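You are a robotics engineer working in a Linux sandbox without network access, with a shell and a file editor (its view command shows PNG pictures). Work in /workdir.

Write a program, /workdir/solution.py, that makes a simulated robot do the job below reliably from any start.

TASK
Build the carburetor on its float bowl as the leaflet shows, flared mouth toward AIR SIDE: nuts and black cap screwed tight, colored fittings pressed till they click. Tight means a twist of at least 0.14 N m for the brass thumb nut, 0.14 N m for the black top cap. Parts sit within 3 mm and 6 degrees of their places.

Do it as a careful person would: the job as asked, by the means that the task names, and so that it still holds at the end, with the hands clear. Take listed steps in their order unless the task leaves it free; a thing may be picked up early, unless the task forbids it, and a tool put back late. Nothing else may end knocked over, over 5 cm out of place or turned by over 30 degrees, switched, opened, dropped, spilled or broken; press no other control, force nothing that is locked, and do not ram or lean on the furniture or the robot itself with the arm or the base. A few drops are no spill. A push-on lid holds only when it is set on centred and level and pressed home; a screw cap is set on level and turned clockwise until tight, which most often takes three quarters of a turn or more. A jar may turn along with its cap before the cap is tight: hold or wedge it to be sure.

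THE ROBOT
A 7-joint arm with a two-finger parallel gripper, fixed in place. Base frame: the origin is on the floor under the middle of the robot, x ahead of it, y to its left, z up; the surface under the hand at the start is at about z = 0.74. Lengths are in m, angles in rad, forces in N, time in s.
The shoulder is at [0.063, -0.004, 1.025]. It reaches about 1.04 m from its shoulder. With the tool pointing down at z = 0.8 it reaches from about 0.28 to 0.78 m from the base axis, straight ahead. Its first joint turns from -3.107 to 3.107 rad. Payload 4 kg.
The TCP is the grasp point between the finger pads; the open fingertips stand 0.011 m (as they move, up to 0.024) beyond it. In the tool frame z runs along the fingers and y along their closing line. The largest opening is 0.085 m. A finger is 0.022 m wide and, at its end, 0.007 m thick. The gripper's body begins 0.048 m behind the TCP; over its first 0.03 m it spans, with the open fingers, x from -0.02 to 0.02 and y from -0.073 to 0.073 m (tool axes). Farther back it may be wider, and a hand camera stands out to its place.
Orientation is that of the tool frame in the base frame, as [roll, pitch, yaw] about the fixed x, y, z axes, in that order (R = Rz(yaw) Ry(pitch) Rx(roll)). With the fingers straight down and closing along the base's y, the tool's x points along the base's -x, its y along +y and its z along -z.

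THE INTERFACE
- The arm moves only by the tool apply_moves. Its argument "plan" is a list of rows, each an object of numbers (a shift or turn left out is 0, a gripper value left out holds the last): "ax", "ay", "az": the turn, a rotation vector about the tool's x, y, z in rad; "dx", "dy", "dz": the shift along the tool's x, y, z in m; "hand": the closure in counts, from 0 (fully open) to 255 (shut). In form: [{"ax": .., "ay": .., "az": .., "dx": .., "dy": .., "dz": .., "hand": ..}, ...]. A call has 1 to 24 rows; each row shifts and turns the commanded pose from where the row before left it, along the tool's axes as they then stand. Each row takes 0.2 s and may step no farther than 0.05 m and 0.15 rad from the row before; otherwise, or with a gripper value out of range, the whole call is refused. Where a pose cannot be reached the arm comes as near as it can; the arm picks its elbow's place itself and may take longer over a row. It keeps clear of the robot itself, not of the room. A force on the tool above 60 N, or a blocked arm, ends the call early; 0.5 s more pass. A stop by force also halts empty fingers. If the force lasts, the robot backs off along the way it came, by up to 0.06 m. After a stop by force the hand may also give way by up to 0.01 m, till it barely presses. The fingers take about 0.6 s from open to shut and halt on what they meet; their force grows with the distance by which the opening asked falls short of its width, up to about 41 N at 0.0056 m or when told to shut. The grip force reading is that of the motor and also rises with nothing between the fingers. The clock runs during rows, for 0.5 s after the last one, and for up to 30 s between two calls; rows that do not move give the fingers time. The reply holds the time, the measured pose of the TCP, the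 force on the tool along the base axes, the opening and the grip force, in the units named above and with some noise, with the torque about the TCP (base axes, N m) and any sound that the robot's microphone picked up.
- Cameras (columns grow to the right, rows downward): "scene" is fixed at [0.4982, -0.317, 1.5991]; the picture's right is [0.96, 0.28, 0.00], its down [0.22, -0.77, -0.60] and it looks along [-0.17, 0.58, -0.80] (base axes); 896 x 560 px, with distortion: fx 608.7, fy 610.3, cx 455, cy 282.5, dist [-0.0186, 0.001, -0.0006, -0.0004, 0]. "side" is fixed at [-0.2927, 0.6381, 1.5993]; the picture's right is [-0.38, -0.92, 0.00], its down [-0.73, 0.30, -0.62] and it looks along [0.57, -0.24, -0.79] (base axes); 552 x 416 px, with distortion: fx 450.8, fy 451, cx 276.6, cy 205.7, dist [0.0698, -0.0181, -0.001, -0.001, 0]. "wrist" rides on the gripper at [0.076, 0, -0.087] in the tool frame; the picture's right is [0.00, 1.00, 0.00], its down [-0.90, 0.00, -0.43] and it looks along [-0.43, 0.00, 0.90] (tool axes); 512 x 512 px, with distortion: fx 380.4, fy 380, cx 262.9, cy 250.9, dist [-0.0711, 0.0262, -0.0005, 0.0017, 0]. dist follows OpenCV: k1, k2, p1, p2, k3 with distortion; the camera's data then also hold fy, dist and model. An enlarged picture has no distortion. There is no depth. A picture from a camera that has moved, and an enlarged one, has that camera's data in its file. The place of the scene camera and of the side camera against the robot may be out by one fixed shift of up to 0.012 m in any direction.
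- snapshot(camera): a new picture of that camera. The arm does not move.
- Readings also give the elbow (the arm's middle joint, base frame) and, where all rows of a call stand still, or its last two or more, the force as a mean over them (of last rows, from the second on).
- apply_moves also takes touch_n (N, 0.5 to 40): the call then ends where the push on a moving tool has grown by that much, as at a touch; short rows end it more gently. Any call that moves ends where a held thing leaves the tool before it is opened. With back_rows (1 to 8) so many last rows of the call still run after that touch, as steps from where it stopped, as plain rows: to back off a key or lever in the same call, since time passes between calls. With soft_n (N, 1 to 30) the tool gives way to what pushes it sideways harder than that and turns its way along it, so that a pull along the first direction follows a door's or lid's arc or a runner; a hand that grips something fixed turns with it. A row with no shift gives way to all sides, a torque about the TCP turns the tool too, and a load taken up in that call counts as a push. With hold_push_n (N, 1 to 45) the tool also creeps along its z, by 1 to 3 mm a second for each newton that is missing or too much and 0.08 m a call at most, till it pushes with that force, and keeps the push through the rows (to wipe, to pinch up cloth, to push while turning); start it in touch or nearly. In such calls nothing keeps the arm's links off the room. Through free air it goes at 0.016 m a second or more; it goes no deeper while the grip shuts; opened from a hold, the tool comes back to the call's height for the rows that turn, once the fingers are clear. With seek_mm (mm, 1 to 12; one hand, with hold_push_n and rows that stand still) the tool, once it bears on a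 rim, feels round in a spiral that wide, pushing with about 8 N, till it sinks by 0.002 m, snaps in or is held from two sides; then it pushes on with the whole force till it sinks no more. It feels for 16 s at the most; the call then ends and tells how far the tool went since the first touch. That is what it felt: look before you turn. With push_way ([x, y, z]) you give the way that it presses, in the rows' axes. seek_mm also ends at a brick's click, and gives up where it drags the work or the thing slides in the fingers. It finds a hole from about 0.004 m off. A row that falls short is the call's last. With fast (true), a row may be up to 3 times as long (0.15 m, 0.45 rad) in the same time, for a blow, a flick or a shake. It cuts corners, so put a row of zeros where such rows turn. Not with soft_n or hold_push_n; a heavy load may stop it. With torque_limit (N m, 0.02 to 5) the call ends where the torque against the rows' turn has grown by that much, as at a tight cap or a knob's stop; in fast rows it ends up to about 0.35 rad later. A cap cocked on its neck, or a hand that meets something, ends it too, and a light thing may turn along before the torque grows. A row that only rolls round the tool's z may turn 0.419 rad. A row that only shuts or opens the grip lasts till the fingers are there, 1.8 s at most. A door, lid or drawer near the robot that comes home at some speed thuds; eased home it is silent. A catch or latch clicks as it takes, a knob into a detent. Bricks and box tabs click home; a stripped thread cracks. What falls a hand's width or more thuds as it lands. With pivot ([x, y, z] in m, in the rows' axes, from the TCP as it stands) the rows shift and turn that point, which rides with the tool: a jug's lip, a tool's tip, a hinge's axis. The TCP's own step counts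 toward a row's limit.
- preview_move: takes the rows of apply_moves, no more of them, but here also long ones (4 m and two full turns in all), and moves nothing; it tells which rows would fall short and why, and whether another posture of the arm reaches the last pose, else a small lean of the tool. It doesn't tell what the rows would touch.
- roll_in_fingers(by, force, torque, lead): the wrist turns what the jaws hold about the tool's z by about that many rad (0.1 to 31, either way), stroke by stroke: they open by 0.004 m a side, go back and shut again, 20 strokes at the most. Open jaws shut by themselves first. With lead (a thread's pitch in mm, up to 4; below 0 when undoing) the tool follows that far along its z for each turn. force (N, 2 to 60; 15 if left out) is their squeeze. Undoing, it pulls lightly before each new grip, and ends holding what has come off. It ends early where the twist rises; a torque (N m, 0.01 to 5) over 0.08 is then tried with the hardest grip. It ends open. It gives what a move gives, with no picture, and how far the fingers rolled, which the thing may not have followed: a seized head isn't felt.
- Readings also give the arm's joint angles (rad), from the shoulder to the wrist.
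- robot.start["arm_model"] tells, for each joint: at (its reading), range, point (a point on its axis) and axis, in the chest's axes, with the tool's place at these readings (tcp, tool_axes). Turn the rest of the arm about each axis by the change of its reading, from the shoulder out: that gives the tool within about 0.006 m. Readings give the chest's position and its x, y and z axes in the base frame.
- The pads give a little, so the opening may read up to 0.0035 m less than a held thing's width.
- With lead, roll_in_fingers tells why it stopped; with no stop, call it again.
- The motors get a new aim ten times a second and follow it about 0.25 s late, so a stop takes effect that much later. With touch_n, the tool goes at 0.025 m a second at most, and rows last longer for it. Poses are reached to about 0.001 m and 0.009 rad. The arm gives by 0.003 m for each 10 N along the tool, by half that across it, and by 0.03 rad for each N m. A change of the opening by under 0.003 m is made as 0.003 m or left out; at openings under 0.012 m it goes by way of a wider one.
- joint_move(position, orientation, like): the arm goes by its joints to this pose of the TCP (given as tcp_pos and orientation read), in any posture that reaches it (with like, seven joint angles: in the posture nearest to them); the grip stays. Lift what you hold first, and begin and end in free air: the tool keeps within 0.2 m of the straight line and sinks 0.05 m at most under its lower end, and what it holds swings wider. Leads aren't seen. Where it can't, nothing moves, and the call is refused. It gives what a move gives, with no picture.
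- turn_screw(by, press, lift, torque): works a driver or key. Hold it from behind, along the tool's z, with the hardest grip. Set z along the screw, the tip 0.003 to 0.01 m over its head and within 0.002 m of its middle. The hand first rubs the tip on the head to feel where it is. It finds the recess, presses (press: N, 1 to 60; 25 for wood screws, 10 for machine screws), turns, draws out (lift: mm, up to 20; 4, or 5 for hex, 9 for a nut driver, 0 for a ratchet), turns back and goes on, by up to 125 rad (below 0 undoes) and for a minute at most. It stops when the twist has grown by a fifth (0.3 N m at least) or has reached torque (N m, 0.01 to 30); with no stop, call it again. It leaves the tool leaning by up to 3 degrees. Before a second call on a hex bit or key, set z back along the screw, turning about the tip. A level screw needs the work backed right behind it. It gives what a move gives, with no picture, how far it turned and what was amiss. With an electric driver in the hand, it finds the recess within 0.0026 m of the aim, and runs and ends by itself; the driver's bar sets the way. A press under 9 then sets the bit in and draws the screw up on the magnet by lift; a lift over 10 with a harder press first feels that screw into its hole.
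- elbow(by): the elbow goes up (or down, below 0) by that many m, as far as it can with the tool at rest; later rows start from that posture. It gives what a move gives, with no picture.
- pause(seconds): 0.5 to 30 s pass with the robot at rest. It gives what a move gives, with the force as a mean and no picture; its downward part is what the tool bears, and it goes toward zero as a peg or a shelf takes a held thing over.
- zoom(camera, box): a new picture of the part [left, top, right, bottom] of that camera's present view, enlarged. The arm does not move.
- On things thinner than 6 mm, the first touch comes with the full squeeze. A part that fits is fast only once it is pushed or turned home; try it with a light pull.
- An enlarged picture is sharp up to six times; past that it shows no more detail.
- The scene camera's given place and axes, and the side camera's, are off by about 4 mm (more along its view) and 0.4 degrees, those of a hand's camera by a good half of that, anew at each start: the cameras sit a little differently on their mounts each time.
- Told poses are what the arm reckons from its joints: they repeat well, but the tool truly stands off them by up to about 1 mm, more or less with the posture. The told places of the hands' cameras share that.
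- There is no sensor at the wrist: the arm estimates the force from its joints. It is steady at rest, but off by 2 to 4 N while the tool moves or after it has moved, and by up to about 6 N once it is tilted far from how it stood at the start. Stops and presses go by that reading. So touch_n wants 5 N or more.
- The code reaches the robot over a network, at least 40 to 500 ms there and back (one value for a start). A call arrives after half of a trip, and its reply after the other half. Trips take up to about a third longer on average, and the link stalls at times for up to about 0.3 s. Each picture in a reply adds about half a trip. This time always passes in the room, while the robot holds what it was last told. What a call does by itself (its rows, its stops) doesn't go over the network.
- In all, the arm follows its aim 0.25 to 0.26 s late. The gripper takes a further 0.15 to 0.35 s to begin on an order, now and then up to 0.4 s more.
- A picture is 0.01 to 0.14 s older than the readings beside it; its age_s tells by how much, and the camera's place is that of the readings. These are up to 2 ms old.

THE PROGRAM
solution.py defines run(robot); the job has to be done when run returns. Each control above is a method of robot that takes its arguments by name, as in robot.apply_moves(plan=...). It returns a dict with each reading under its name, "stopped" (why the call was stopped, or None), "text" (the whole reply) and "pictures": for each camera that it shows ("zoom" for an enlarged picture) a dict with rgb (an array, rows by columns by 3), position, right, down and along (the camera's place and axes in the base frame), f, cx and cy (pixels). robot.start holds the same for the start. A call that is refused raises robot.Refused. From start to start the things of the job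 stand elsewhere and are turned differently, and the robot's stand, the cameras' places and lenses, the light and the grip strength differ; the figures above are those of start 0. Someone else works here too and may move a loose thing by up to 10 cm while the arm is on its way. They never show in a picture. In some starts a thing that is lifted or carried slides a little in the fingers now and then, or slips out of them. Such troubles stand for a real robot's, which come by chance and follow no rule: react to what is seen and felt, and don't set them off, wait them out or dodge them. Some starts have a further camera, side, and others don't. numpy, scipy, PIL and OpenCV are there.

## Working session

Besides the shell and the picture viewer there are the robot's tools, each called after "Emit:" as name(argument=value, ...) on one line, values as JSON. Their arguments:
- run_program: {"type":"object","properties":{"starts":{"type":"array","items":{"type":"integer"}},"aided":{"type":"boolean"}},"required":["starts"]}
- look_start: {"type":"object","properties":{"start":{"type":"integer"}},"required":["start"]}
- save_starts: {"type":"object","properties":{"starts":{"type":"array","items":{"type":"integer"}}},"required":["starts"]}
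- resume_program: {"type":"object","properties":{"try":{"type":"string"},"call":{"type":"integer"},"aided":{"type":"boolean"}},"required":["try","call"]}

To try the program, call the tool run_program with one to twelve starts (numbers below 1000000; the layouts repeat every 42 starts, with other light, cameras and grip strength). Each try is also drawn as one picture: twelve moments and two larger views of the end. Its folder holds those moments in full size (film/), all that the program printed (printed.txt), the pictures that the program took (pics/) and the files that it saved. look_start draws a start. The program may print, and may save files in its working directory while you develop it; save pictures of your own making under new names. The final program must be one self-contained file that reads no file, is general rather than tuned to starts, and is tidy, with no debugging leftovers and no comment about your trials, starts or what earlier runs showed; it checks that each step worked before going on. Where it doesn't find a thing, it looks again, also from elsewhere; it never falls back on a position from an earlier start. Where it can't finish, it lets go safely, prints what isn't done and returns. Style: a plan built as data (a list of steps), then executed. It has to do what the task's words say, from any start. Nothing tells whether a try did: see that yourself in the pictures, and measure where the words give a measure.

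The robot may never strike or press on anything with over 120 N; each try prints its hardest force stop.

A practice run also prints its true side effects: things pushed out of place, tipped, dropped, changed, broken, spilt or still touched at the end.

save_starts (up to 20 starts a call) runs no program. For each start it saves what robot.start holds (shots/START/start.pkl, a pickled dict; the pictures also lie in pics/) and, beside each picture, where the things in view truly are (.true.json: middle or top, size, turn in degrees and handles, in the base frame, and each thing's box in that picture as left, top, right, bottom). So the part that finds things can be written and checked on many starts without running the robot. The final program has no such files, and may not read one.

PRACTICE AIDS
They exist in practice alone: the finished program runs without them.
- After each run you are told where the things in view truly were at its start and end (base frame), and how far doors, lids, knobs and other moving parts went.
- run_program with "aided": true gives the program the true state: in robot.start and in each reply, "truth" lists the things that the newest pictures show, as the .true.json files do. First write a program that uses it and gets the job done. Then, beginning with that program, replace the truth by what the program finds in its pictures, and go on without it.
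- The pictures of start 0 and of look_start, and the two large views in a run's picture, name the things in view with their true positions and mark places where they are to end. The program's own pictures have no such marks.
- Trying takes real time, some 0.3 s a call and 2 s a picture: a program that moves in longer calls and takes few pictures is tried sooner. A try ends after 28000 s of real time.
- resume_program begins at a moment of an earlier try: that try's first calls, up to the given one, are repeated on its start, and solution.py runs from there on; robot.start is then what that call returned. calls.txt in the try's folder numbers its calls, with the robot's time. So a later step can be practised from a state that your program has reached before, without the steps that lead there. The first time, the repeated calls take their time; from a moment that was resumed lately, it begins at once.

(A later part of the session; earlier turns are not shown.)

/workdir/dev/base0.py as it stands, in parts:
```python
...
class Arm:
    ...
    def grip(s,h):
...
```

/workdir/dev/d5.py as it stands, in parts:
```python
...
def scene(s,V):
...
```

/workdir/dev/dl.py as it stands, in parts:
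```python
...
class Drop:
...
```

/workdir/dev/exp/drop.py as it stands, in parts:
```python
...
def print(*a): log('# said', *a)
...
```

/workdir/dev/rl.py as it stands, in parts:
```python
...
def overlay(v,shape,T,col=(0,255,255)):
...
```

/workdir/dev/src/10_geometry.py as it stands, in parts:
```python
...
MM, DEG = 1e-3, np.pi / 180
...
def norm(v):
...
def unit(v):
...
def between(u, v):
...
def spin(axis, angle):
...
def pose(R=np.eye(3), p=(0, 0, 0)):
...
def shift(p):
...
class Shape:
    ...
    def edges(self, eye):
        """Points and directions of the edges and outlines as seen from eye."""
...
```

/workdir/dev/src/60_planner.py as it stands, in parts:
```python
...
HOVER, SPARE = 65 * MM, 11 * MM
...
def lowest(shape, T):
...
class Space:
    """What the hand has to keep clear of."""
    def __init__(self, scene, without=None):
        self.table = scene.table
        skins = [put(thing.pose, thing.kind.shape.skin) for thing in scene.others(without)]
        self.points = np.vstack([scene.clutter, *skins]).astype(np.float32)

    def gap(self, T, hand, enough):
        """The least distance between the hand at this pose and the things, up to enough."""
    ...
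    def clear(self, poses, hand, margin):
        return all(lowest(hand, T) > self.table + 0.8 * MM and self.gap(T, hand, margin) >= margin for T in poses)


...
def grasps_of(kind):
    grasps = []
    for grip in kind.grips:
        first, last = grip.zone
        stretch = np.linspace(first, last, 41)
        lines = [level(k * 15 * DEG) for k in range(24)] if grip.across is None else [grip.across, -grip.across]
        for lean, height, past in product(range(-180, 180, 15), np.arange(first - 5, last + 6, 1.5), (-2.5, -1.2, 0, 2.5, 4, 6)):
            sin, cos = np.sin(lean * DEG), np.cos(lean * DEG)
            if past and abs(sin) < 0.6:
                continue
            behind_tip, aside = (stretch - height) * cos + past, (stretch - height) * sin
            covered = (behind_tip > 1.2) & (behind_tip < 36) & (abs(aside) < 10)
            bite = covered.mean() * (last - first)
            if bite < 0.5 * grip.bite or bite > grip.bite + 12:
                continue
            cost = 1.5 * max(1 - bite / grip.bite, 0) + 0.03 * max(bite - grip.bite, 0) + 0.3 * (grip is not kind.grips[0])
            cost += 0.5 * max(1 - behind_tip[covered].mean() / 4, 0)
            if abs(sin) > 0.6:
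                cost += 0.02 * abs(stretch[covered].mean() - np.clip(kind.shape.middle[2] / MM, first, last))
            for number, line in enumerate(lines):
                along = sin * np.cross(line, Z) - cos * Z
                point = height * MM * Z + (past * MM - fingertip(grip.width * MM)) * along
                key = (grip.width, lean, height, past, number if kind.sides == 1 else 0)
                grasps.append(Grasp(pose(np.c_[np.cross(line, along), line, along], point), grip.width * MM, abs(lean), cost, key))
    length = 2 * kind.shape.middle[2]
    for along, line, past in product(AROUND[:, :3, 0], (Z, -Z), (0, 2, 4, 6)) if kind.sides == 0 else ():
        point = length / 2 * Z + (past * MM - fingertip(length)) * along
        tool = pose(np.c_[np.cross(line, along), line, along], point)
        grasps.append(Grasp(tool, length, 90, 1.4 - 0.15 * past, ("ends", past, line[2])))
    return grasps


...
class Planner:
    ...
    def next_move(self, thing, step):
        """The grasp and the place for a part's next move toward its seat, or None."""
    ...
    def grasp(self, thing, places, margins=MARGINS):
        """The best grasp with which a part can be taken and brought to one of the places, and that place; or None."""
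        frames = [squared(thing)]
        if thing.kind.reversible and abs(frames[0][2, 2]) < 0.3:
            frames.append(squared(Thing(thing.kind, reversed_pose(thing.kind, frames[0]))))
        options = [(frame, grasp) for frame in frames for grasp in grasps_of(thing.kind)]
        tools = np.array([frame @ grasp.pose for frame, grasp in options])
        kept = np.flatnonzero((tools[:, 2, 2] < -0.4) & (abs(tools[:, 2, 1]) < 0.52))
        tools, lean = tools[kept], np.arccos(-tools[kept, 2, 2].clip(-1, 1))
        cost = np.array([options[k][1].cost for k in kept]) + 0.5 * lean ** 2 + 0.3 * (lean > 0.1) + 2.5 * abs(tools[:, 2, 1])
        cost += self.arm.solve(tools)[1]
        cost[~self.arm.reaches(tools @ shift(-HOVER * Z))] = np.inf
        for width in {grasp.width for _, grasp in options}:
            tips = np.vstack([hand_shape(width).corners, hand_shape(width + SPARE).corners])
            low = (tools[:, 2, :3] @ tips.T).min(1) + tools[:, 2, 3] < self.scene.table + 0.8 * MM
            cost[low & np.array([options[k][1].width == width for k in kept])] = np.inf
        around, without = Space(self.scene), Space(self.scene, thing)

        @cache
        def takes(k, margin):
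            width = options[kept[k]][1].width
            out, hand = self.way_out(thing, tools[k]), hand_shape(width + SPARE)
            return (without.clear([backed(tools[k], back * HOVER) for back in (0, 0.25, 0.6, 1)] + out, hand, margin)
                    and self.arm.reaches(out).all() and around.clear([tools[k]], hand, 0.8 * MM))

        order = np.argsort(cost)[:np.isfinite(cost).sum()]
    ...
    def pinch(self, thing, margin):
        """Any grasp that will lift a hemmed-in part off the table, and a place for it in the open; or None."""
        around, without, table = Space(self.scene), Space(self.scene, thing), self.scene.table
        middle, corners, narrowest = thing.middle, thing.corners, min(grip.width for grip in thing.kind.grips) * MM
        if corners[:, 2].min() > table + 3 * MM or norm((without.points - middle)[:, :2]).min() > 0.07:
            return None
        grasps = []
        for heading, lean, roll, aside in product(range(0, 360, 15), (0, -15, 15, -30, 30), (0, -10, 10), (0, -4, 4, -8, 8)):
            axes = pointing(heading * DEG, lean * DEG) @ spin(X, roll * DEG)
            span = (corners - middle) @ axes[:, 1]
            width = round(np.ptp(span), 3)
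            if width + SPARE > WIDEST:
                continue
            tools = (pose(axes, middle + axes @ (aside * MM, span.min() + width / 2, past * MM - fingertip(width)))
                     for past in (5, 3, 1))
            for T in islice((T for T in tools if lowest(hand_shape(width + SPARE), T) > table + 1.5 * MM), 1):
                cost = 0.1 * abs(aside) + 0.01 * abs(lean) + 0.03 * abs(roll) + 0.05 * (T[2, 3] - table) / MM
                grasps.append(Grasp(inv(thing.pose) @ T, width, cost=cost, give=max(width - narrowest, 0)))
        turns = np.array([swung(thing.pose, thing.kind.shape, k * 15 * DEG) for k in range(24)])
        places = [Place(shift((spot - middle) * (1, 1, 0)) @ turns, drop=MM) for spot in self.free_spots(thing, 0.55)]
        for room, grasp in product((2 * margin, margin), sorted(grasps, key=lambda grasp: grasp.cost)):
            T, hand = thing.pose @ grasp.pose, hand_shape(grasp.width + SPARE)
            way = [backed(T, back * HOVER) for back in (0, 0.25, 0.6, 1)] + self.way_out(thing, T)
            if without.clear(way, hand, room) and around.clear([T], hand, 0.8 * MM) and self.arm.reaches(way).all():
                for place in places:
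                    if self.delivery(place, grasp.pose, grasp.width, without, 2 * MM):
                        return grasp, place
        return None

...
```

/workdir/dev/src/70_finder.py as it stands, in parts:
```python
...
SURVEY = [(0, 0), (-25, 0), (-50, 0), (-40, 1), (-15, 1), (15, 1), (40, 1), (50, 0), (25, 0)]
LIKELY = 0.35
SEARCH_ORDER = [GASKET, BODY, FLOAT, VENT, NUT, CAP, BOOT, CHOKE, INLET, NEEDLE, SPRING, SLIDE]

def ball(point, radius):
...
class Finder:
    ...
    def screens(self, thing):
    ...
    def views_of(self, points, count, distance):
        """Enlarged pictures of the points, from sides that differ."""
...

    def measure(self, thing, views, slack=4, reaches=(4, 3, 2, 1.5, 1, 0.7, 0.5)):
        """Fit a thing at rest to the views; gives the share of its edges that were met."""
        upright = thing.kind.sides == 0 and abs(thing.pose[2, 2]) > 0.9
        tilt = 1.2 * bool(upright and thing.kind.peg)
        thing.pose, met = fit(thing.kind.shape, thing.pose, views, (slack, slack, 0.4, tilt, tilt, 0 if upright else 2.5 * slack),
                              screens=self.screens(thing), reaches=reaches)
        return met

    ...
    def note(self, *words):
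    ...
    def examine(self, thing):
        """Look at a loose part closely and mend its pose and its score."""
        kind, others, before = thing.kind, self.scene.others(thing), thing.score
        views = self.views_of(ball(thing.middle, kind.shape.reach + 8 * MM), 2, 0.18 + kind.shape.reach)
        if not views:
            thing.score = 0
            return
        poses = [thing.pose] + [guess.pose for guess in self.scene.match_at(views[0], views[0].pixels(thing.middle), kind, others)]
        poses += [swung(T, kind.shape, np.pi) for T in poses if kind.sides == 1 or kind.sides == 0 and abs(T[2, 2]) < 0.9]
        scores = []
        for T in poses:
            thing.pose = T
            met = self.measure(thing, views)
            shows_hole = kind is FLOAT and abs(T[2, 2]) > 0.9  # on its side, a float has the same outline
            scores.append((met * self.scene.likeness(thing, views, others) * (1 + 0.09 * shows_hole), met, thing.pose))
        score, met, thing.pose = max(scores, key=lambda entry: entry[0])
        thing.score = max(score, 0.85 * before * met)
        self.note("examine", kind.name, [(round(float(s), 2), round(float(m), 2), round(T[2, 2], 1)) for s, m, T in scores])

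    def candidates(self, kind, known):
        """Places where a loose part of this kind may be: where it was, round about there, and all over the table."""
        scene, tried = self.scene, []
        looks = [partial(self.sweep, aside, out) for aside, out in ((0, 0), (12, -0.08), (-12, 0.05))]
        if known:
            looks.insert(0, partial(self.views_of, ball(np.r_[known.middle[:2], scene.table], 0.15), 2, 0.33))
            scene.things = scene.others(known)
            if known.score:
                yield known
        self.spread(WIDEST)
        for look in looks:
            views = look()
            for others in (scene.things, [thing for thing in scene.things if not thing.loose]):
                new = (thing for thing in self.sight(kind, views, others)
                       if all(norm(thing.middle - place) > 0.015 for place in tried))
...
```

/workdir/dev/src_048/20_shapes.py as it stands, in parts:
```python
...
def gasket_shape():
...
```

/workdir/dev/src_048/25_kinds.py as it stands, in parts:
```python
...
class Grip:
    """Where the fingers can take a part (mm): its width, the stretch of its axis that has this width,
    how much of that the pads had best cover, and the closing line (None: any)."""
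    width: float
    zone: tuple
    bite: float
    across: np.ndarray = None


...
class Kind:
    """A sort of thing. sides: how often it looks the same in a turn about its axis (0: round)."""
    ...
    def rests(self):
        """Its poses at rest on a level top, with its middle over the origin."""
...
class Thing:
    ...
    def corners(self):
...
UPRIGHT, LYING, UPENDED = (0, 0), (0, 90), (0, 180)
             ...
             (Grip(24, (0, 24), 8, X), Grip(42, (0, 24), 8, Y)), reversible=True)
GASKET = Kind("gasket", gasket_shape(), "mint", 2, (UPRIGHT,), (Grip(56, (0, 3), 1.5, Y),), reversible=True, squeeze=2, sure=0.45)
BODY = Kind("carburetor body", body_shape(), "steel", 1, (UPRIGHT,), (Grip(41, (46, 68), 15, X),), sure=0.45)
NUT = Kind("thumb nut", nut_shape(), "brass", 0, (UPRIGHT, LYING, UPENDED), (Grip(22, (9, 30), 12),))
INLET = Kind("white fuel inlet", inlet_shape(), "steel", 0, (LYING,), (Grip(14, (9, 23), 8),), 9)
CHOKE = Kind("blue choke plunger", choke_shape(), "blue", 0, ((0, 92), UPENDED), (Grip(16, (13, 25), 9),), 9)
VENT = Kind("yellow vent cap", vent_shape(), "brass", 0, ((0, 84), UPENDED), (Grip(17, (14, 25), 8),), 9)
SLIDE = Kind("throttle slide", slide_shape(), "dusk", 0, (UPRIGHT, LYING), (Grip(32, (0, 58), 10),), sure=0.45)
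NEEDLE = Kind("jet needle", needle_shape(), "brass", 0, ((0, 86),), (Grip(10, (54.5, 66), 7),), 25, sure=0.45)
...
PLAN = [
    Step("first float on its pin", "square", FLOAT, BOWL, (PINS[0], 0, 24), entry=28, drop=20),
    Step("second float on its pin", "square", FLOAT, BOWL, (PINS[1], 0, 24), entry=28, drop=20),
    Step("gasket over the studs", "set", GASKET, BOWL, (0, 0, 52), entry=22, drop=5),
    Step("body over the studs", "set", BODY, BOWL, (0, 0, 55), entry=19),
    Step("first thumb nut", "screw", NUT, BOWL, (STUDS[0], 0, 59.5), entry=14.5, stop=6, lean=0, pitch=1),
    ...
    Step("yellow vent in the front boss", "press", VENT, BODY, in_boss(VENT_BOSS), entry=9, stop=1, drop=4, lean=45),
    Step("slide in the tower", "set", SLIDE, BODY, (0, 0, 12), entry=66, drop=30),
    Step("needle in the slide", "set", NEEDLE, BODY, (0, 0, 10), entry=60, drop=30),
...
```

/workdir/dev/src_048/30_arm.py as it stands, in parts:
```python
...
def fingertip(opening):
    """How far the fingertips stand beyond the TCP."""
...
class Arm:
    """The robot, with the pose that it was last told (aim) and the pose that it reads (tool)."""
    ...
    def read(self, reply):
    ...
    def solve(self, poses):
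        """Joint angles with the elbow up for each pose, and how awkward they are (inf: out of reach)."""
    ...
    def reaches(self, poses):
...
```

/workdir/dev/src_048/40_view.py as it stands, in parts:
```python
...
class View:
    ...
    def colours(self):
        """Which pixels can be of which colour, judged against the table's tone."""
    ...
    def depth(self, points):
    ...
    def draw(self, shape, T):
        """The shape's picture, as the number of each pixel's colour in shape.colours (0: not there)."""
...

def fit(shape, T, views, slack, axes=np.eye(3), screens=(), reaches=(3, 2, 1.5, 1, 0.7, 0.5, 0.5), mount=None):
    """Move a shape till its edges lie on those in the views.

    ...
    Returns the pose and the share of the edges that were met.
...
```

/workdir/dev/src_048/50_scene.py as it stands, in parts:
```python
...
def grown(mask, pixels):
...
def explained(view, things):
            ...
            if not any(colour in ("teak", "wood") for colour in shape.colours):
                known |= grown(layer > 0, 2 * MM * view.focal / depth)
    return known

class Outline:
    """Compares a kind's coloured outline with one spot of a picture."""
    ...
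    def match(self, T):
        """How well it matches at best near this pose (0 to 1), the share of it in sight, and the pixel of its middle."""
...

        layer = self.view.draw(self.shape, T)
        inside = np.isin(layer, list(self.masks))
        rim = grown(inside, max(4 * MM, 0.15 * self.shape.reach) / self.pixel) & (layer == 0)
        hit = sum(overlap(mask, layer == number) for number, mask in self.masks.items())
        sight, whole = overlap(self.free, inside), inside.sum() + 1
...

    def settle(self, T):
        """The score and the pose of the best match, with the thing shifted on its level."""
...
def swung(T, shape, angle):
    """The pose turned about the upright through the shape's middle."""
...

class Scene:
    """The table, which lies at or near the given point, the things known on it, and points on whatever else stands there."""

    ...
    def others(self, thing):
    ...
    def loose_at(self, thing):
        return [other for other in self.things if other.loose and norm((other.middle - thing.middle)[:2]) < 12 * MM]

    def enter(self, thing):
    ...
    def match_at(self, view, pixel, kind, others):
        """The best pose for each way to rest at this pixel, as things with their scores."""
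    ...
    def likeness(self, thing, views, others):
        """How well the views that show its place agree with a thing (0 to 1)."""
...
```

```bash
cd /workdir; python3 - <<'E'
import sys; sys.path.insert(0,'dev'); from sub import sub
sub('25_kinds.py','''    how much of that the pads had best cover, and the closing line (None: any)."""
    width: float
    zone: tuple
    bite: float
    across: np.ndarray = None
''','''    how much of that the pads had best cover, the closing line (None: any), how far behind the
    fingertips the part had best lie, and how far beside its axis the place is."""
    width: float
    zone: tuple
    bite: float
    across: np.ndarray = None
    depth: float = 4
    beside: float = 0
''','''GASKET = Kind("gasket", gasket_shape(), "mint", 2, (UPRIGHT,), (Grip(56, (0, 3), 1.5, Y),), reversible=True, squeeze=2, sure=0.45)
''','''GASKET = Kind("gasket", gasket_shape(), "mint", 2, (UPRIGHT,),
              tuple(Grip(width, (0, 3), 3, Y, 8, beside) for width, beside in ((56, 0), (20, 55), (20, -55))),
              reversible=True, squeeze=2, sure=0.45)
''','(Grip(32, (0, 58), 10),)','(Grip(32, (0, 58), 15),)','entry=22, drop=5)','entry=22, drop=10)','entry=66, drop=30)','entry=66, drop=35)')
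sub('60_planner.py','''        self.table = scene.table
        skins''','''        flat = without and without.corners[:, 2].max() < scene.table + 5 * MM
        self.floor = scene.table + (-1.5 if flat else 0.8) * MM  # a flat part is taken with the fingertips on the table
        skins''','lowest(hand, T) > self.table + 0.8 * MM and','lowest(hand, T) > self.floor and',
'''    for grip in kind.grips:
        first, last = grip.zone''','''    for rank, grip in enumerate(kind.grips):
        first, last = grip.zone''','np.arange(first - 5, last + 6, 1.5)','np.arange(first - 6.5, last + 6, 1.5)',
'0.3 * (grip is not kind.grips[0])','0.3 * bool(rank)','behind_tip[covered].mean() / 4, 0)','behind_tip[covered].mean() / grip.depth, 0)',
'''                point = height * MM * Z + (past * MM - fingertip(grip.width * MM)) * along
                key = (grip.width, lean, height, past, number if kind.sides == 1 else 0)
''','''                point = (height * Z + grip.beside * np.cross(line, Z) + past * along) * MM - fingertip(grip.width * MM) * along
                key = (rank, lean, height, past, number if kind.sides == 1 else 0)
''','''        cost[~self.arm.reaches(tools @ shift(-HOVER * Z))] = np.inf
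''','''        cost[~self.arm.reaches(tools @ shift(-HOVER * Z))] = np.inf
        around, without = Space(self.scene), Space(self.scene, thing)
''','''tools[:, 2, 3] < self.scene.table + 0.8 * MM
            cost[low & np.array([options[k][1].width == width for k in kept])] = np.inf
        around, without = Space(self.scene), Space(self.scene, thing)
''','''tools[:, 2, 3] < without.floor
            cost[low & np.array([options[k][1].width == width for k in kept])] = np.inf
''','''and around.clear([tools[k]], hand, 0.8 * MM))''','''and around.gap(tools[k], hand, MM) > 0.8 * MM)''',
'min(grip.width for grip in thing.kind.grips) * MM','thing.kind.grips[0].width * MM')
E
cd dev; cat > pf.py <<'E'
from dl import *
import time
def crossing(views, pixels, near):
    """The point nearest to the rays of these pixels."""
    A, b = 1e-3 * np.eye(3), 1e-3 * near
    for view, pixel in zip(views, pixels):
        ray = unit(view.pose[:3, :3] @ np.r_[(pixel - view.centre) / view.focal, 1])
        across = np.eye(3) - np.outer(ray, ray)
        A, b = A + across, b + across @ view.pose[:3, 3]
    return np.linalg.solve(A, b)
def perches(scene, thing, views, others):
    shape, middle, random = thing.kind.shape, thing.middle, np.random.default_rng(0)
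    turns = Rotation.random(600 if thing.kind.sides else 150, random).as_matrix()
    for play, spread, keep in ((max(0.5 * shape.reach, 20 * MM), 12, 12), (10 * MM, 6, 8), (8 * MM, 3, 4), (6*MM, 0, 4)):
        outlines, found = [Outline(view, thing.kind, middle, play, others) for view in views], []
        for R in turns:
            scores, _, pixels = zip(*(outline.match(pose(R, middle - R @ shape.middle)) for outline in outlines))
            point = crossing([outline.view for outline in outlines], pixels, middle)
            miss = max(norm(outline.view.pixels(point) - pixel) * outline.pixel for outline, pixel in zip(outlines, pixels))
            found.append((np.mean(scores) / (1 + (miss / (0.5 * play)) ** 2), R, point))
        found = sorted(found, key=lambda entry: -entry[0])[:keep]
        middle = found[0][2]
        turns = [Rotation.from_rotvec(random.normal(0, spread * DEG, 3) * bool(k)).as_matrix() @ R for _, R, _ in found for k in range(12)]
    return [(s, pose(R, point - R @ shape.middle)) for s, R, point in found]
def close_views(d):
    out=[]
    for n in d.shots:
        if 'zoom' not in d.files[n]: continue
        v=d.view(n); p=v.pixels(d.true)
        if .15<v.depth(d.true)<.33 and (abs(p/v.size-.5)<.3).all(): out.append((n,v))
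    return out
if __name__=='__main__':
    import sys
    rows=[]
    for a in sys.argv[1:]:
        st,step=a.split('/'); d=Drop('048_start'+st,int(step)); cv=close_views(d); print(a,d.kind.name,'tilt',d.tilt,[n for n,_ in cv][:8],d.ok)
        if len(cv)<2: continue
        views=[v for _,v in cv[:2]]; others=d.scene.others(d.part); k=d.kind
        guess=Thing(k,shift(np.r_[d.true[:2]+(.005,-.005),d.scene.table])@k.rests[0]); t=time.time(); res=[]
        for s,T in perches(d.scene,guess,views,others):
            th=Thing(k,T); scr=[(o.kind.shape,o.pose) for o in others if norm(o.middle-th.middle)<.1+o.kind.shape.reach]
            th.pose,met=fit(k.shape,T,views,(3,3,3,6,6,6),screens=scr,reaches=(4,3,2,1.5,1,.7,.5)); l=d.scene.likeness(th,views,others)
            res.append((met*l,met,s,th))
        sc,met,s,th=max(res,key=lambda r:r[0]); print('   ',[(round(r[0],2),round(r[1],2),round(float(r[2]),2)) for r in res],'tilt %.0f'%(between(th.pose[:3,2],Z)/DEG),'err',((th.corners.min(0)+th.corners.max(0))/2-d.true)*1000,'%.1fs'%(time.time()-t))
        rows.append(np.vstack([cv2.resize(overlay(v,k.shape,th.pose),(260,260),interpolation=cv2.INTER_AREA) for v in views]))
    while len(rows)%6: rows.append(0*rows[0])
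    cv2.imwrite('a.png',np.vstack([np.hstack(rows[i:i+6]) for i in range(0,len(rows),6)]))
E
python3 pf.py 141/2 144/2 139/2 138/8 139/6 143/8 137/13 138/9 139/9 141/9 144/9 142/12 144/12 144/4 144/5 142/6 143/11 2>&1 | sed 's/np.float[0-9]*//g' | cut -c1-200
```

```text
141/2 gasket tilt 34.0 [221, 223, 225, 227, 247, 249, 287, 289] True
    [((0.56), (0.94), 0.65), ((0.53), (0.88), 0.65), ((0.55), (0.92), 0.63), ((0.56), (0.93), 0.63)] tilt 146 err [ 1.56  0.71 -0.64] 6.8s
144/2 gasket tilt 15.0 [184, 186, 188, 190, 192, 194, 258] True
    [((0.72), (0.91), 0.81), ((0.72), (0.91), 0.8), ((0.73), (0.92), 0.8), ((0.72), (0.91), 0.8)] tilt 15 err [ 0.38 -0.56 -0.03] 6.2s
139/2 gasket tilt 0.0 [179, 181, 189, 213, 215, 217, 219, 241] True
    [((0.19), (0.4), 0.53), ((0.17), (0.37), 0.53), ((0.17), (0.4), 0.52), ((0.15), (0.36), 0.51)] tilt 99 err [-24.93  22.28 -39.84] 6.4s
138/8 yellow vent cap tilt 83.0 [677, 679, 681, 683, 720, 801, 803, 806] True
    [((0.8), (0.89), 0.95), ((0.79), (0.87), 0.94), ((0.79), (0.87), 0.94), ((0.81), (0.9), 0.94)] tilt 81 err [ 1.56 -3.25  1.47] 1.3s
139/6 white fuel inlet tilt 101.0 [493, 495, 497, 499, 601, 607, 609, 612] True
    [((0.36), (0.52), 0.73), ((0.37), (0.54), 0.73), ((0.38), (0.55), 0.73), ((0.43), (0.62), 0.73)] tilt 109 err [-1.06  0.82  1.62] 1.7s
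143/8 yellow vent cap tilt 112.0 [] True
137/13 red cable boot tilt 141.0 [936, 938, 942, 946, 1010, 1013, 1015, 1018] True
    [((0.62), (0.75), 0.8), ((0.61), (0.75), 0.78), ((0.61), (0.75), 0.78), ((0.69), (0.84), 0.78)] tilt 142 err [2.14 2.26 1.18] 1.1s
138/9 throttle slide tilt 90.0 [1411, 1419, 1425, 1427, 1453, 1455, 1487, 1489] True
    [((0.39), (0.48), 0.86), ((0.39), (0.47), 0.85), ((0.4), (0.49), 0.84), ((0.39), (0.49), 0.84)] tilt 67 err [ 0.89  2.8  -7.21] 2.6s
139/9 throttle slide tilt 90.0 [986, 990, 992, 994, 996, 998, 1000, 1002] True
    [((0.34), (0.46), 0.78), ((0.33), (0.45), 0.78), ((0.33), (0.44), 0.78), ((0.33), (0.45), 0.78)] tilt 29 err [-15.87  14.33 -11.76] 2.8s
141/9 throttle slide tilt 180.0 [884, 886, 888, 890, 893, 900, 1011, 1013] True
    [((0.37), (0.45), 0.83), ((0.38), (0.46), 0.83), ((0.38), (0.47), 0.83), ((0.51), (0.62), 0.82)] tilt 1 err [ 1.18  0.08 -1.22] 2.9s
144/9 throttle slide tilt 0.0 [] True
142/12 black top cap tilt 0.0 [] True
144/12 black top cap tilt 0.0 [] True
144/4 thumb nut tilt 100.0 [326, 328, 330, 332, 335] True
    [((0.8), (0.94), 0.92), ((0.64), (0.74), 0.91), ((0.79), (0.93), 0.91), ((0.79), (0.93), 0.91)] tilt 100 err [-0.62  1.08 -1.09] 1.6s
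144/5 thumb nut tilt 90.0 [505, 507, 509, 512] True
    [((0.63), (0.95), 0.72), ((0.63), (0.95), 0.72), ((0.63), (0.95), 0.71), ((0.63), (0.95), 0.71)] tilt 90 err [ 0.01 -0.07 -0.  ] 1.7s
142/6 white fuel inlet tilt 0.0 [510, 512, 515, 517] True
    [((0.71), (0.89), 0.82), ((0.72), (0.9), 0.81), ((0.7), (0.88), 0.81), ((0.71), (0.91), 0.81)] tilt 0 err [-0.48 -1.07 -0.17] 1.9s
143/11 slide spring tilt 90.0 [2329, 2333, 2430, 2467, 2469, 2598] True
    [((0.48), (0.86), 0.6), ((0.48), (0.85), 0.59), ((0.45), (0.81), 0.59), ((0.48), (0.86), 0.59)] tilt 90 err [ 0.06 -1.59  0.09] 1.7s
```

View /workdir/dev/a.png

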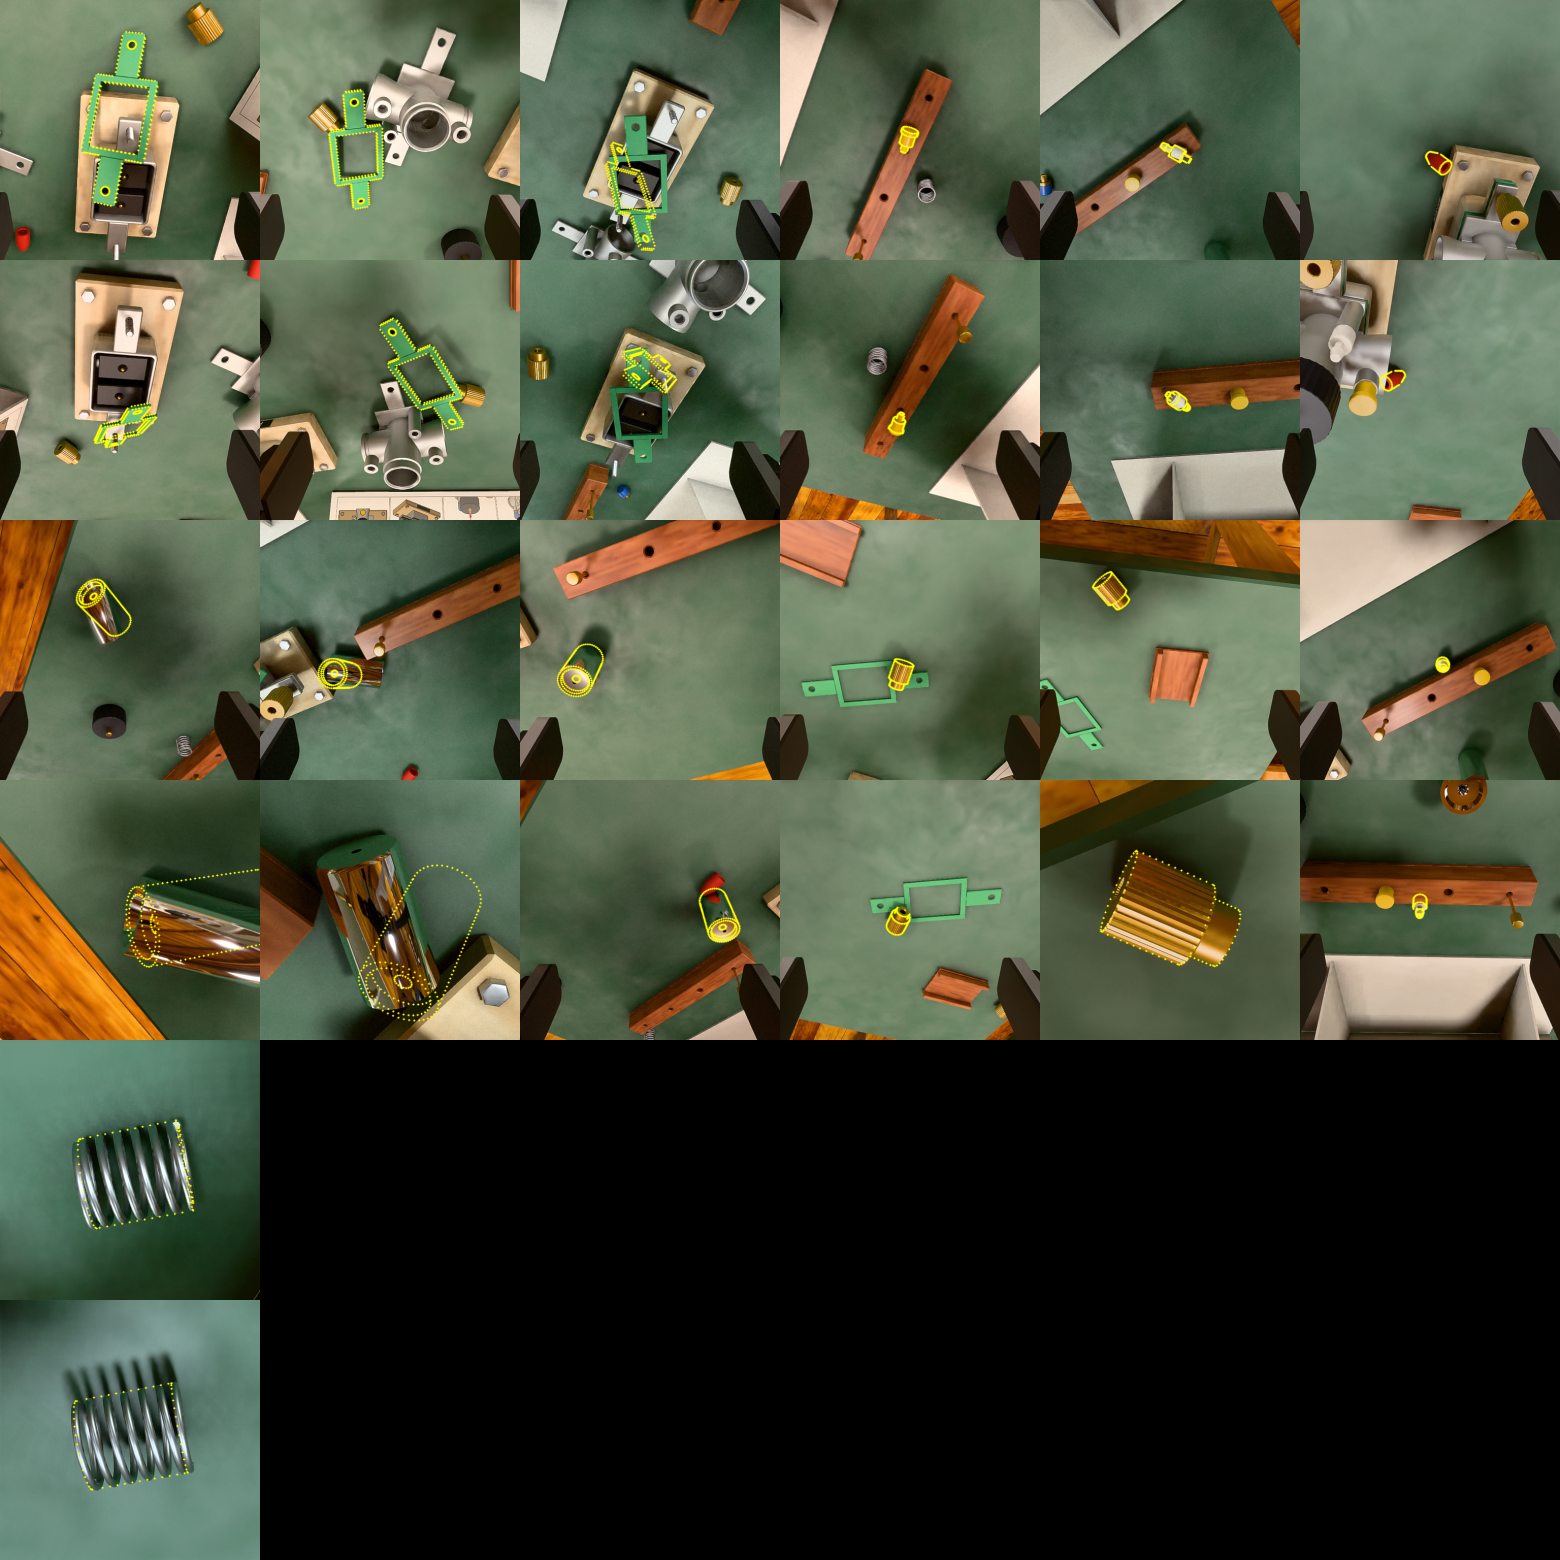

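```bash
cd /workdir; python3 - <<'E'
import sys; sys.path.insert(0,'dev'); from sub import sub
sub('40_view.py','''def fit(shape, T, views''','''def crossing(views, pixels, near):
    """The point that the views show at these pixels; where they leave doubt, the one nearest to the given point."""
    A, b = 0.001 * np.eye(3), 0.001 * near
    for view, pixel in zip(views, pixels):
        ray = unit(view.pose[:3, :3] @ np.r_[(pixel - view.centre) / view.focal, 1])
        across = np.eye(3) - np.outer(ray, ray)
        A, b = A + across, b + across @ view.pose[:3, 3]
    return np.linalg.solve(A, b)


def fit(shape, T, views''')
sub('50_scene.py','''                known |= grown(layer > 0, 2 * MM * view.focal / depth)
''','''                known |= grown(layer > 0, 2 * MM * view.focal / depth) & ~view.colours["mint"]
''','''        layer = self.view.draw(self.shape, T)
        inside =''','''        layer = self.view.draw(self.shape, T)
        if "mirror" in self.shape.colours and abs(T[2, 2]) < 0.5:  # lying, it mirrors the room instead of the table
            layer[layer > 0] = 1 + self.shape.colours.index("dusk")
        inside =''','''    def settle(self, T):''','''    def centroid(self):
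        """The pixel in the middle of all that has the kind's colours."""
        return np.vstack([self.view.size / 2, np.argwhere(np.any(list(self.masks.values()), axis=0))[:, ::-1]]).mean(0)

    def settle(self, T):''','''class Scene:
''','''def perches(thing, views, others):
    """The poses that match the views best, of all that a thing can have when it leans or lies on something."""
    kind, middle, random = thing.kind, thing.middle, np.random.default_rng(0)
    for play in (25 * MM, 15 * MM, 10 * MM):
        outlines = [Outline(view, kind, middle, play, others) for view in views]
        middle = crossing([outline.view for outline in outlines], [outline.centroid() for outline in outlines], middle)
    turns = Rotation.random(600 if kind.sides else 150, random).as_matrix()
    for play, keep, spread in ((20 * MM, 12, 12), (10 * MM, 8, 6), (8 * MM, 4, 3), (6 * MM, 4, 0)):
        outlines, found = [Outline(view, kind, middle, play, others) for view in views], []
        for R in turns:
            scores, _, pixels = zip(*(outline.match(pose(R, middle - R @ kind.shape.middle)) for outline in outlines))
            point = crossing([outline.view for outline in outlines], pixels, middle)
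            miss = max(norm(outline.view.pixels(point) - pixel) * outline.pixel for outline, pixel in zip(outlines, pixels))
            found.append((np.mean(scores) / (1 + (2 * miss / play) ** 2), R, point))
        found = sorted(found, key=lambda entry: -entry[0])[:keep]
        middle = found[0][2]
        turns = [spin(random.normal(size=3), spread * DEG * bool(k)) @ R for _, R, _ in found for k in range(12)]
    return [pose(R, point - R @ kind.shape.middle) for _, R, point in found]


class Scene:
''','''        return [other for other in self.things if other.loose and norm((other.middle - thing.middle)[:2]) < 12 * MM]
''','''        """The loose things that this one may have been taken for."""
        return [other for other in self.things if other.loose and norm((other.middle - thing.middle)[:2]) < 12 * MM
                and (other.kind is GASKET) == (thing.kind is GASKET)]
''')
sub('60_planner.py','(abs(tools[:, 2, 1]) < 0.52)','(abs(tools[:, 2, 1]) < 0.72)')
sub('70_finder.py','''        self.note("examine", kind.name, [(round(float(s), 2), round(float(m), 2), round(T[2, 2], 1)) for s, m, T in scores])
''','''        self.note("examine", kind.name, [(round(float(s), 2), round(float(m), 2), round(T[2, 2], 1)) for s, m, T in scores])
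        if met < 0.75:
            self.examine_perched(thing, max(met + 0.15, 0.65))

    def examine_perched(self, thing, needed):
        """See if a part leans or lies on something: a pose like that is taken if it meets the needed share of edges."""
        shape, others = thing.kind.shape, self.scene.others(thing)
        views = self.views_of(ball(thing.middle + 15 * MM * Z, shape.reach + 25 * MM), 3, 0.19 + shape.reach)
        for T in perches(thing, views, others) if len(views) > 1 else ():
            guess = Thing(thing.kind, T)
            guess.pose, met = fit(shape, T, views, (3, 3, 3, 6, 6, 6), screens=self.screens(thing), reaches=REACHES)
            score = met * self.scene.likeness(guess, views, others)
            self.note("perched", score, met, guess.pose[2, 2], (guess.middle[2] - self.scene.table) / MM)
            if met > needed and score > LIKELY and lowest(shape, guess.pose) > self.scene.table - 3 * MM:
                thing.pose, thing.score, needed = guess.pose, max(score, thing.score), met
''','''slack=4, reaches=(4, 3, 2, 1.5, 1, 0.7, 0.5)):''','''slack=4, reaches=REACHES):''','''LIKELY = 0.35
''','''LIKELY, REACHES = 0.35, (4, 3, 2, 1.5, 1, 0.7, 0.5)
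''')
E
cd dev; python3 - <<'E'
s=open('pf.py').read()
a=s.index('def crossing'); b=s.index('def close_views')
s=s[:a]+s[b:]
s=s.replace('for s,T in perches(d.scene,guess,views,others):','for T in perches(guess,views,others):').replace('res.append((met*l,met,s,th))','res.append((met*l,met,l,th))')
open('pf.py','w').write(s)
E
python3 pf.py 141/2 144/2 139/2 138/8 139/6 137/13 138/9 139/9 139/10 138/10 138/11 141/10 2>&1 | sed 's/np.float[0-9]*//g' | cut -c1-200
```

```text
141/2 gasket tilt 34.0 [221, 223, 225, 227, 247, 249, 287, 289] True
    [((0.68), (0.95), 0.72), ((0.65), (0.91), 0.72), ((0.64), (0.88), 0.72), ((0.59), (0.83), 0.71)] tilt 146 err [ 1.55  0.73 -0.64] 7.2s
144/2 gasket tilt 15.0 [184, 186, 188, 190, 192, 194, 258] True
    [((0.75), (0.92), 0.82), ((0.74), (0.91), 0.82), ((0.74), (0.91), 0.82), ((0.74), (0.91), 0.82)] tilt 15 err [ 0.37 -0.58 -0.02] 6.0s
139/2 gasket tilt 0.0 [179, 181, 189, 213, 215, 217, 219, 241] True
    [((0.71), (0.91), 0.78), ((0.7), (0.89), 0.78), ((0.73), (0.93), 0.78), ((0.71), (0.91), 0.78)] tilt 180 err [-0.31 -0.09 -0.21] 7.3s
138/8 yellow vent cap tilt 83.0 [677, 679, 681, 683, 720, 801, 803, 806] True
    [((0.8), (0.88), 0.9), ((0.82), (0.91), 0.9), ((0.8), (0.89), 0.9), ((0.81), (0.9), 0.9)] tilt 82 err [ 1.55 -3.24  1.45] 1.4s
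139/6 white fuel inlet tilt 101.0 [493, 495, 497, 499, 601, 607, 609, 612] True
    [((0.39), (0.56), 0.69), ((0.34), (0.5), 0.69), ((0.35), (0.51), 0.68), ((0.32), (0.47), 0.69)] tilt 113 err [-0.98  1.45  2.01] 2.0s
137/13 red cable boot tilt 141.0 [936, 938, 942, 946, 1010, 1013, 1015, 1018] True
    [((0.59), (0.72), 0.82), ((0.61), (0.75), 0.82), ((0.61), (0.74), 0.82), ((0.61), (0.74), 0.82)] tilt 141 err [2.72 2.87 2.08] 1.4s
138/9 throttle slide tilt 90.0 [1411, 1419, 1425, 1427, 1453, 1455, 1487, 1489] True
    [((0.24), (0.33), 0.73), ((0.25), (0.34), 0.73), ((0.25), (0.35), 0.73), ((0.21), (0.29), 0.72)] tilt 13 err [-28.77 -73.42 -37.86] 2.8s
139/9 throttle slide tilt 90.0 [986, 990, 992, 994, 996, 998, 1000, 1002] True
    [((0.32), (0.48), 0.66), ((0.32), (0.47), 0.68), ((0.32), (0.45), 0.7), ((0.29), (0.44), 0.66)] tilt 57 err [-14.07 -12.63  -3.33] 3.1s
139/10 jet needle tilt 13.0 [1133, 1135] True
    [((0.0), 0.0, 0.26), ((0.0), 0.0, 0.27), ((0.0), 0.0, 0.25), ((0.0), 0.0, 0.24)] tilt 130 err [ 57.99 -36.93 -92.19] 2.9s
138/10 jet needle tilt 85.0 [1547, 1549, 1551, 1555, 1558, 1593, 1595, 1607] True
    [((0.55), (0.84), 0.65), ((0.56), (0.84), 0.66), ((0.59), (0.9), 0.66), ((0.56), (0.85), 0.66)] tilt 77 err [ 1.18  0.94 -1.4 ] 3.0s
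138/11 slide spring tilt 58.0 [] True
141/10 jet needle tilt 85.0 [1146, 1150, 1153, 1160] True
    [((0.73), (0.93), 0.78), ((0.72), (0.93), 0.78), ((0.73), (0.93), 0.78), ((0.73), (0.93), 0.79)] tilt 85 err [ 0.27 -2.01  1.54] 2.9s
```

View /workdir/dev/a.png

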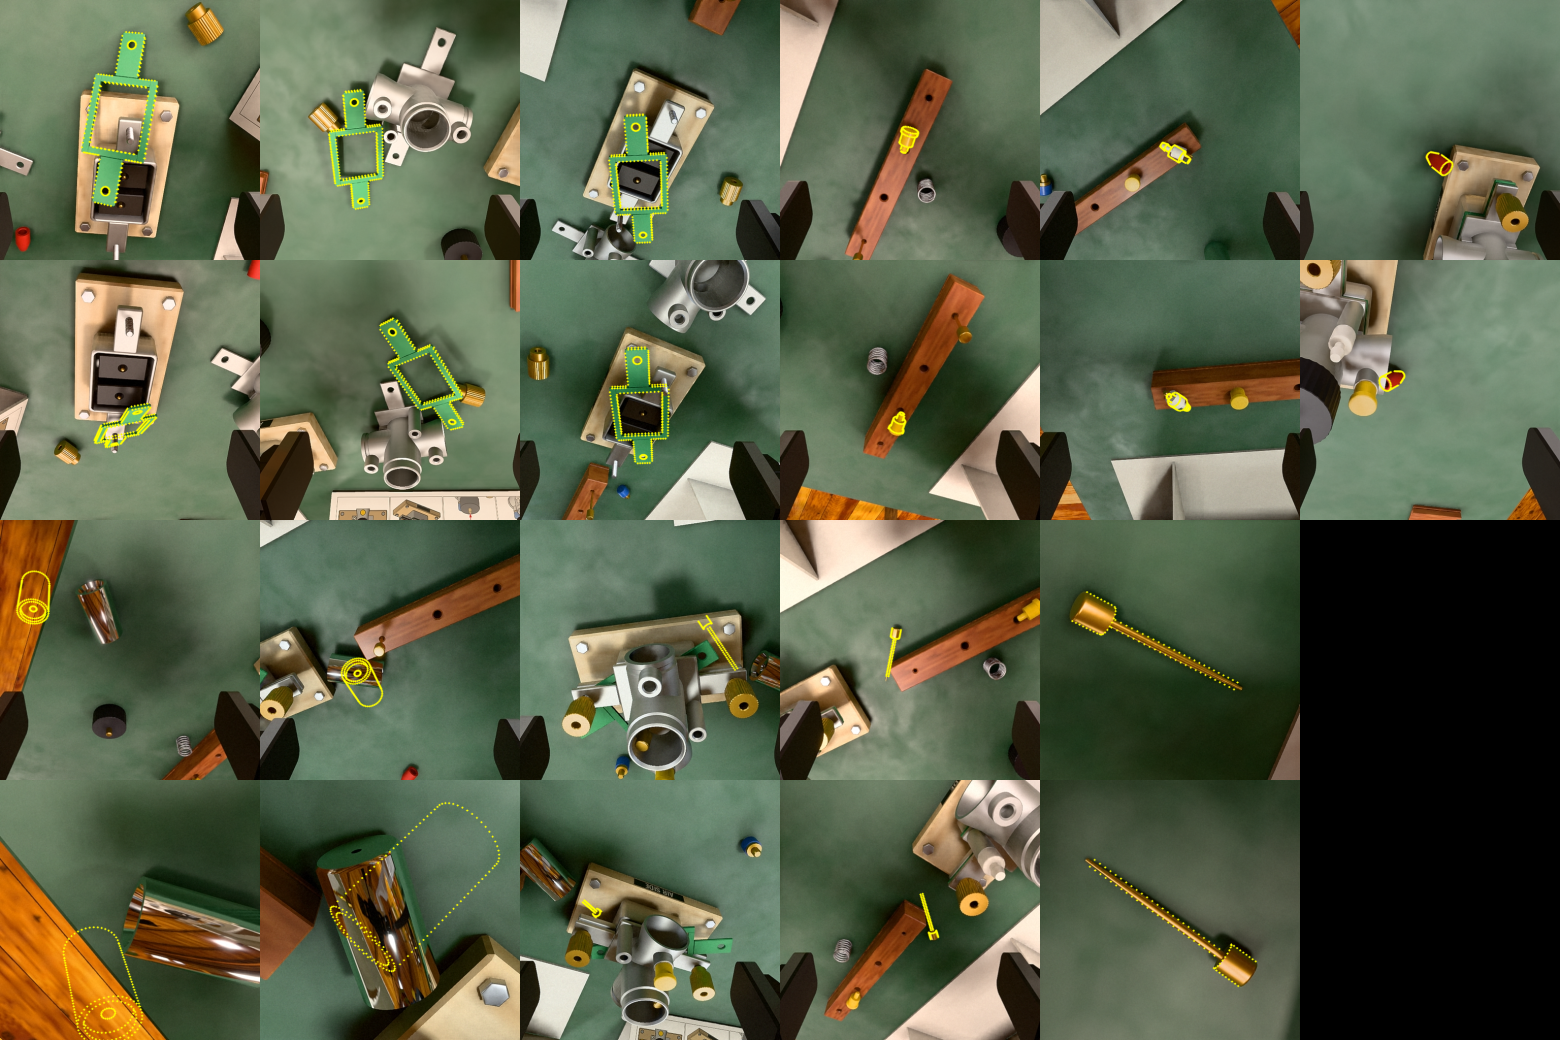

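```bash
cd /workdir/dev; cat > pf2.py <<'E'
from pf import *
rows=[]
for a in ('138/9','139/9'):
    st,step=a.split('/'); d=Drop('048_start'+st,int(step)); cv=close_views(d); k=d.kind; others=d.scene.others(d.part)
    for pair in (cv[1:3],cv[3:5],cv[5:7]):
        views=[v for _,v in pair]; res=[]
        poses=[g.pose for g in d.scene.match_at(views[0],views[0].pixels(d.true),k,others)]
        poses+=[swung(T,k.shape,np.pi) for T in poses if abs(T[2,2])<.9]
        for T in poses:
            th=Thing(k,T); th.pose,met=fit(k.shape,T,views,(4,4,.4,0,0,10),reaches=REACHES); l=d.scene.likeness(th,views,others); res.append((met*l,met,l,th))
        print(a,[(round(float(r[0]),2),round(float(r[1]),2),round(float(r[3].pose[2,2]))) for r in res]); th=max(res,key=lambda r:r[0])[3]
        rows.append(np.vstack([cv2.resize(overlay(v,k.shape,th.pose),(260,260),interpolation=cv2.INTER_AREA) for v in views]))
cv2.imwrite('a.png',np.hstack(rows))
E
python3 pf2.py
cat > pf3.py <<'E'
from pf import *
import sys
class R: pass
for a in sys.argv[1:]:
    st,step=a.split('/'); d=Drop('048_start'+st,int(step)); cv=close_views(d); k=d.kind; others=d.scene.others(d.part); views=[v for _,v in cv[:2]]
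    r=R(); r.start=d.st['start']; arm=Arm(r); vars(arm).update(d.st['arm']); pl=Planner(arm,d.scene)
    guess=Thing(k,shift(np.r_[d.true[:2],d.scene.table])@k.rests[0])
    if d.tilt>175: d.part.pose=shift(np.r_[d.true[:2],d.scene.table])@k.rests[-1]
    else: d.part.pose=max((fit(k.shape,T,views,(3,3,3,6,6,6),reaches=REACHES) for T in perches(guess,views,others)),key=lambda r:r[1])[0]
    t=time.time(); m=pl.next_move(d.part,PLAN[int(step)])
    print(a,k.name,d.tilt,m and (m[0].key,m[1].onto and m[1].onto.kind.name,np.round(m[1].poses[0][2,2],1),'tool lean %.0f'%(between((d.part.pose@m[0].pose)[:3,2],-Z)/DEG)),'%.1fs'%(time.time()-t))
E
python3 pf3.py 141/2 144/2 139/2 142/2 143/2 138/8 137/13 138/10 141/10 139/7 141/8 142/7 144/8 142/6 2>&1 | sed 's/np.float[0-9]*//g' | cut -c1-200
```

```text
138/9 [(0.25, 0.39, 1), (0.53, 0.79, 0), (0.5, 0.73, 0)]
138/9 [(0.08, 0.26, 1), (0.36, 0.51, 0), (0.33, 0.47, 0)]
138/9 [(0.23, 0.38, 1), (0.47, 0.72, 0), (0.46, 0.69, 0)]
139/9 [(0.2, 0.42, 1), (0.28, 0.4, 0), (0.32, 0.45, 0)]
139/9 [(0.29, 0.48, 1), (0.33, 0.49, 0), (0.29, 0.44, 0)]
139/9 [(0.21, 0.42, 1), (0.31, 0.43, 0), (0.36, 0.5, 0)]
141/2 gasket 34.0 ((0, -30, (-3.5), 0, 0), 'float bowl', (1.0), 'tool lean 17') 0.4s
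144/2 gasket 15.0 ((), None, (1.0), 'tool lean 0') 0.4s
139/2 gasket 0.0 ((2, 30, (-0.5), 0, 0), 'float bowl', (1.0), 'tool lean 30') 0.9s
142/2 gasket 0.0 ((0, 0, (-0.5), 0, 0), 'float bowl', (1.0), 'tool lean 0') 0.0s
143/2 gasket 0.0 ((0, 0, (-6.5), 0, 0), 'float bowl', (1.0), 'tool lean 0') 0.1s
138/8 yellow vent cap 83.0 ((0, -90, (27.0), 4, 0), None, (0.1), 'tool lean 9') 8.4s
137/13 red cable boot 141.0 ((0, 120, (19.0), 0, 0), None, (0.0), 'tool lean 24') 26.6s
138/10 jet needle 85.0 ((0, -15, (57.0), 0, 0), 'carburetor body', (1.0), 'tool lean 2') 1.8s
141/10 jet needle 85.0 ((0, 60, (52.5), -1.2, 0), 'rack', (1.0), 'tool lean 25') 0.4s
139/7 blue choke plunger 180.0 None 24.1s
141/8 yellow vent cap 180.0 ((), None, (-1.0), 'tool lean 0') 3.4s
142/7 blue choke plunger 179.0 ((), None, (-1.0), 'tool lean 0') 13.3s
144/8 yellow vent cap 180.0 ((), None, (-1.0), 'tool lean 15') 2.1s
142/6 white fuel inlet 0.0 ((), None, (1.0), 'tool lean 0') 11.8s
```

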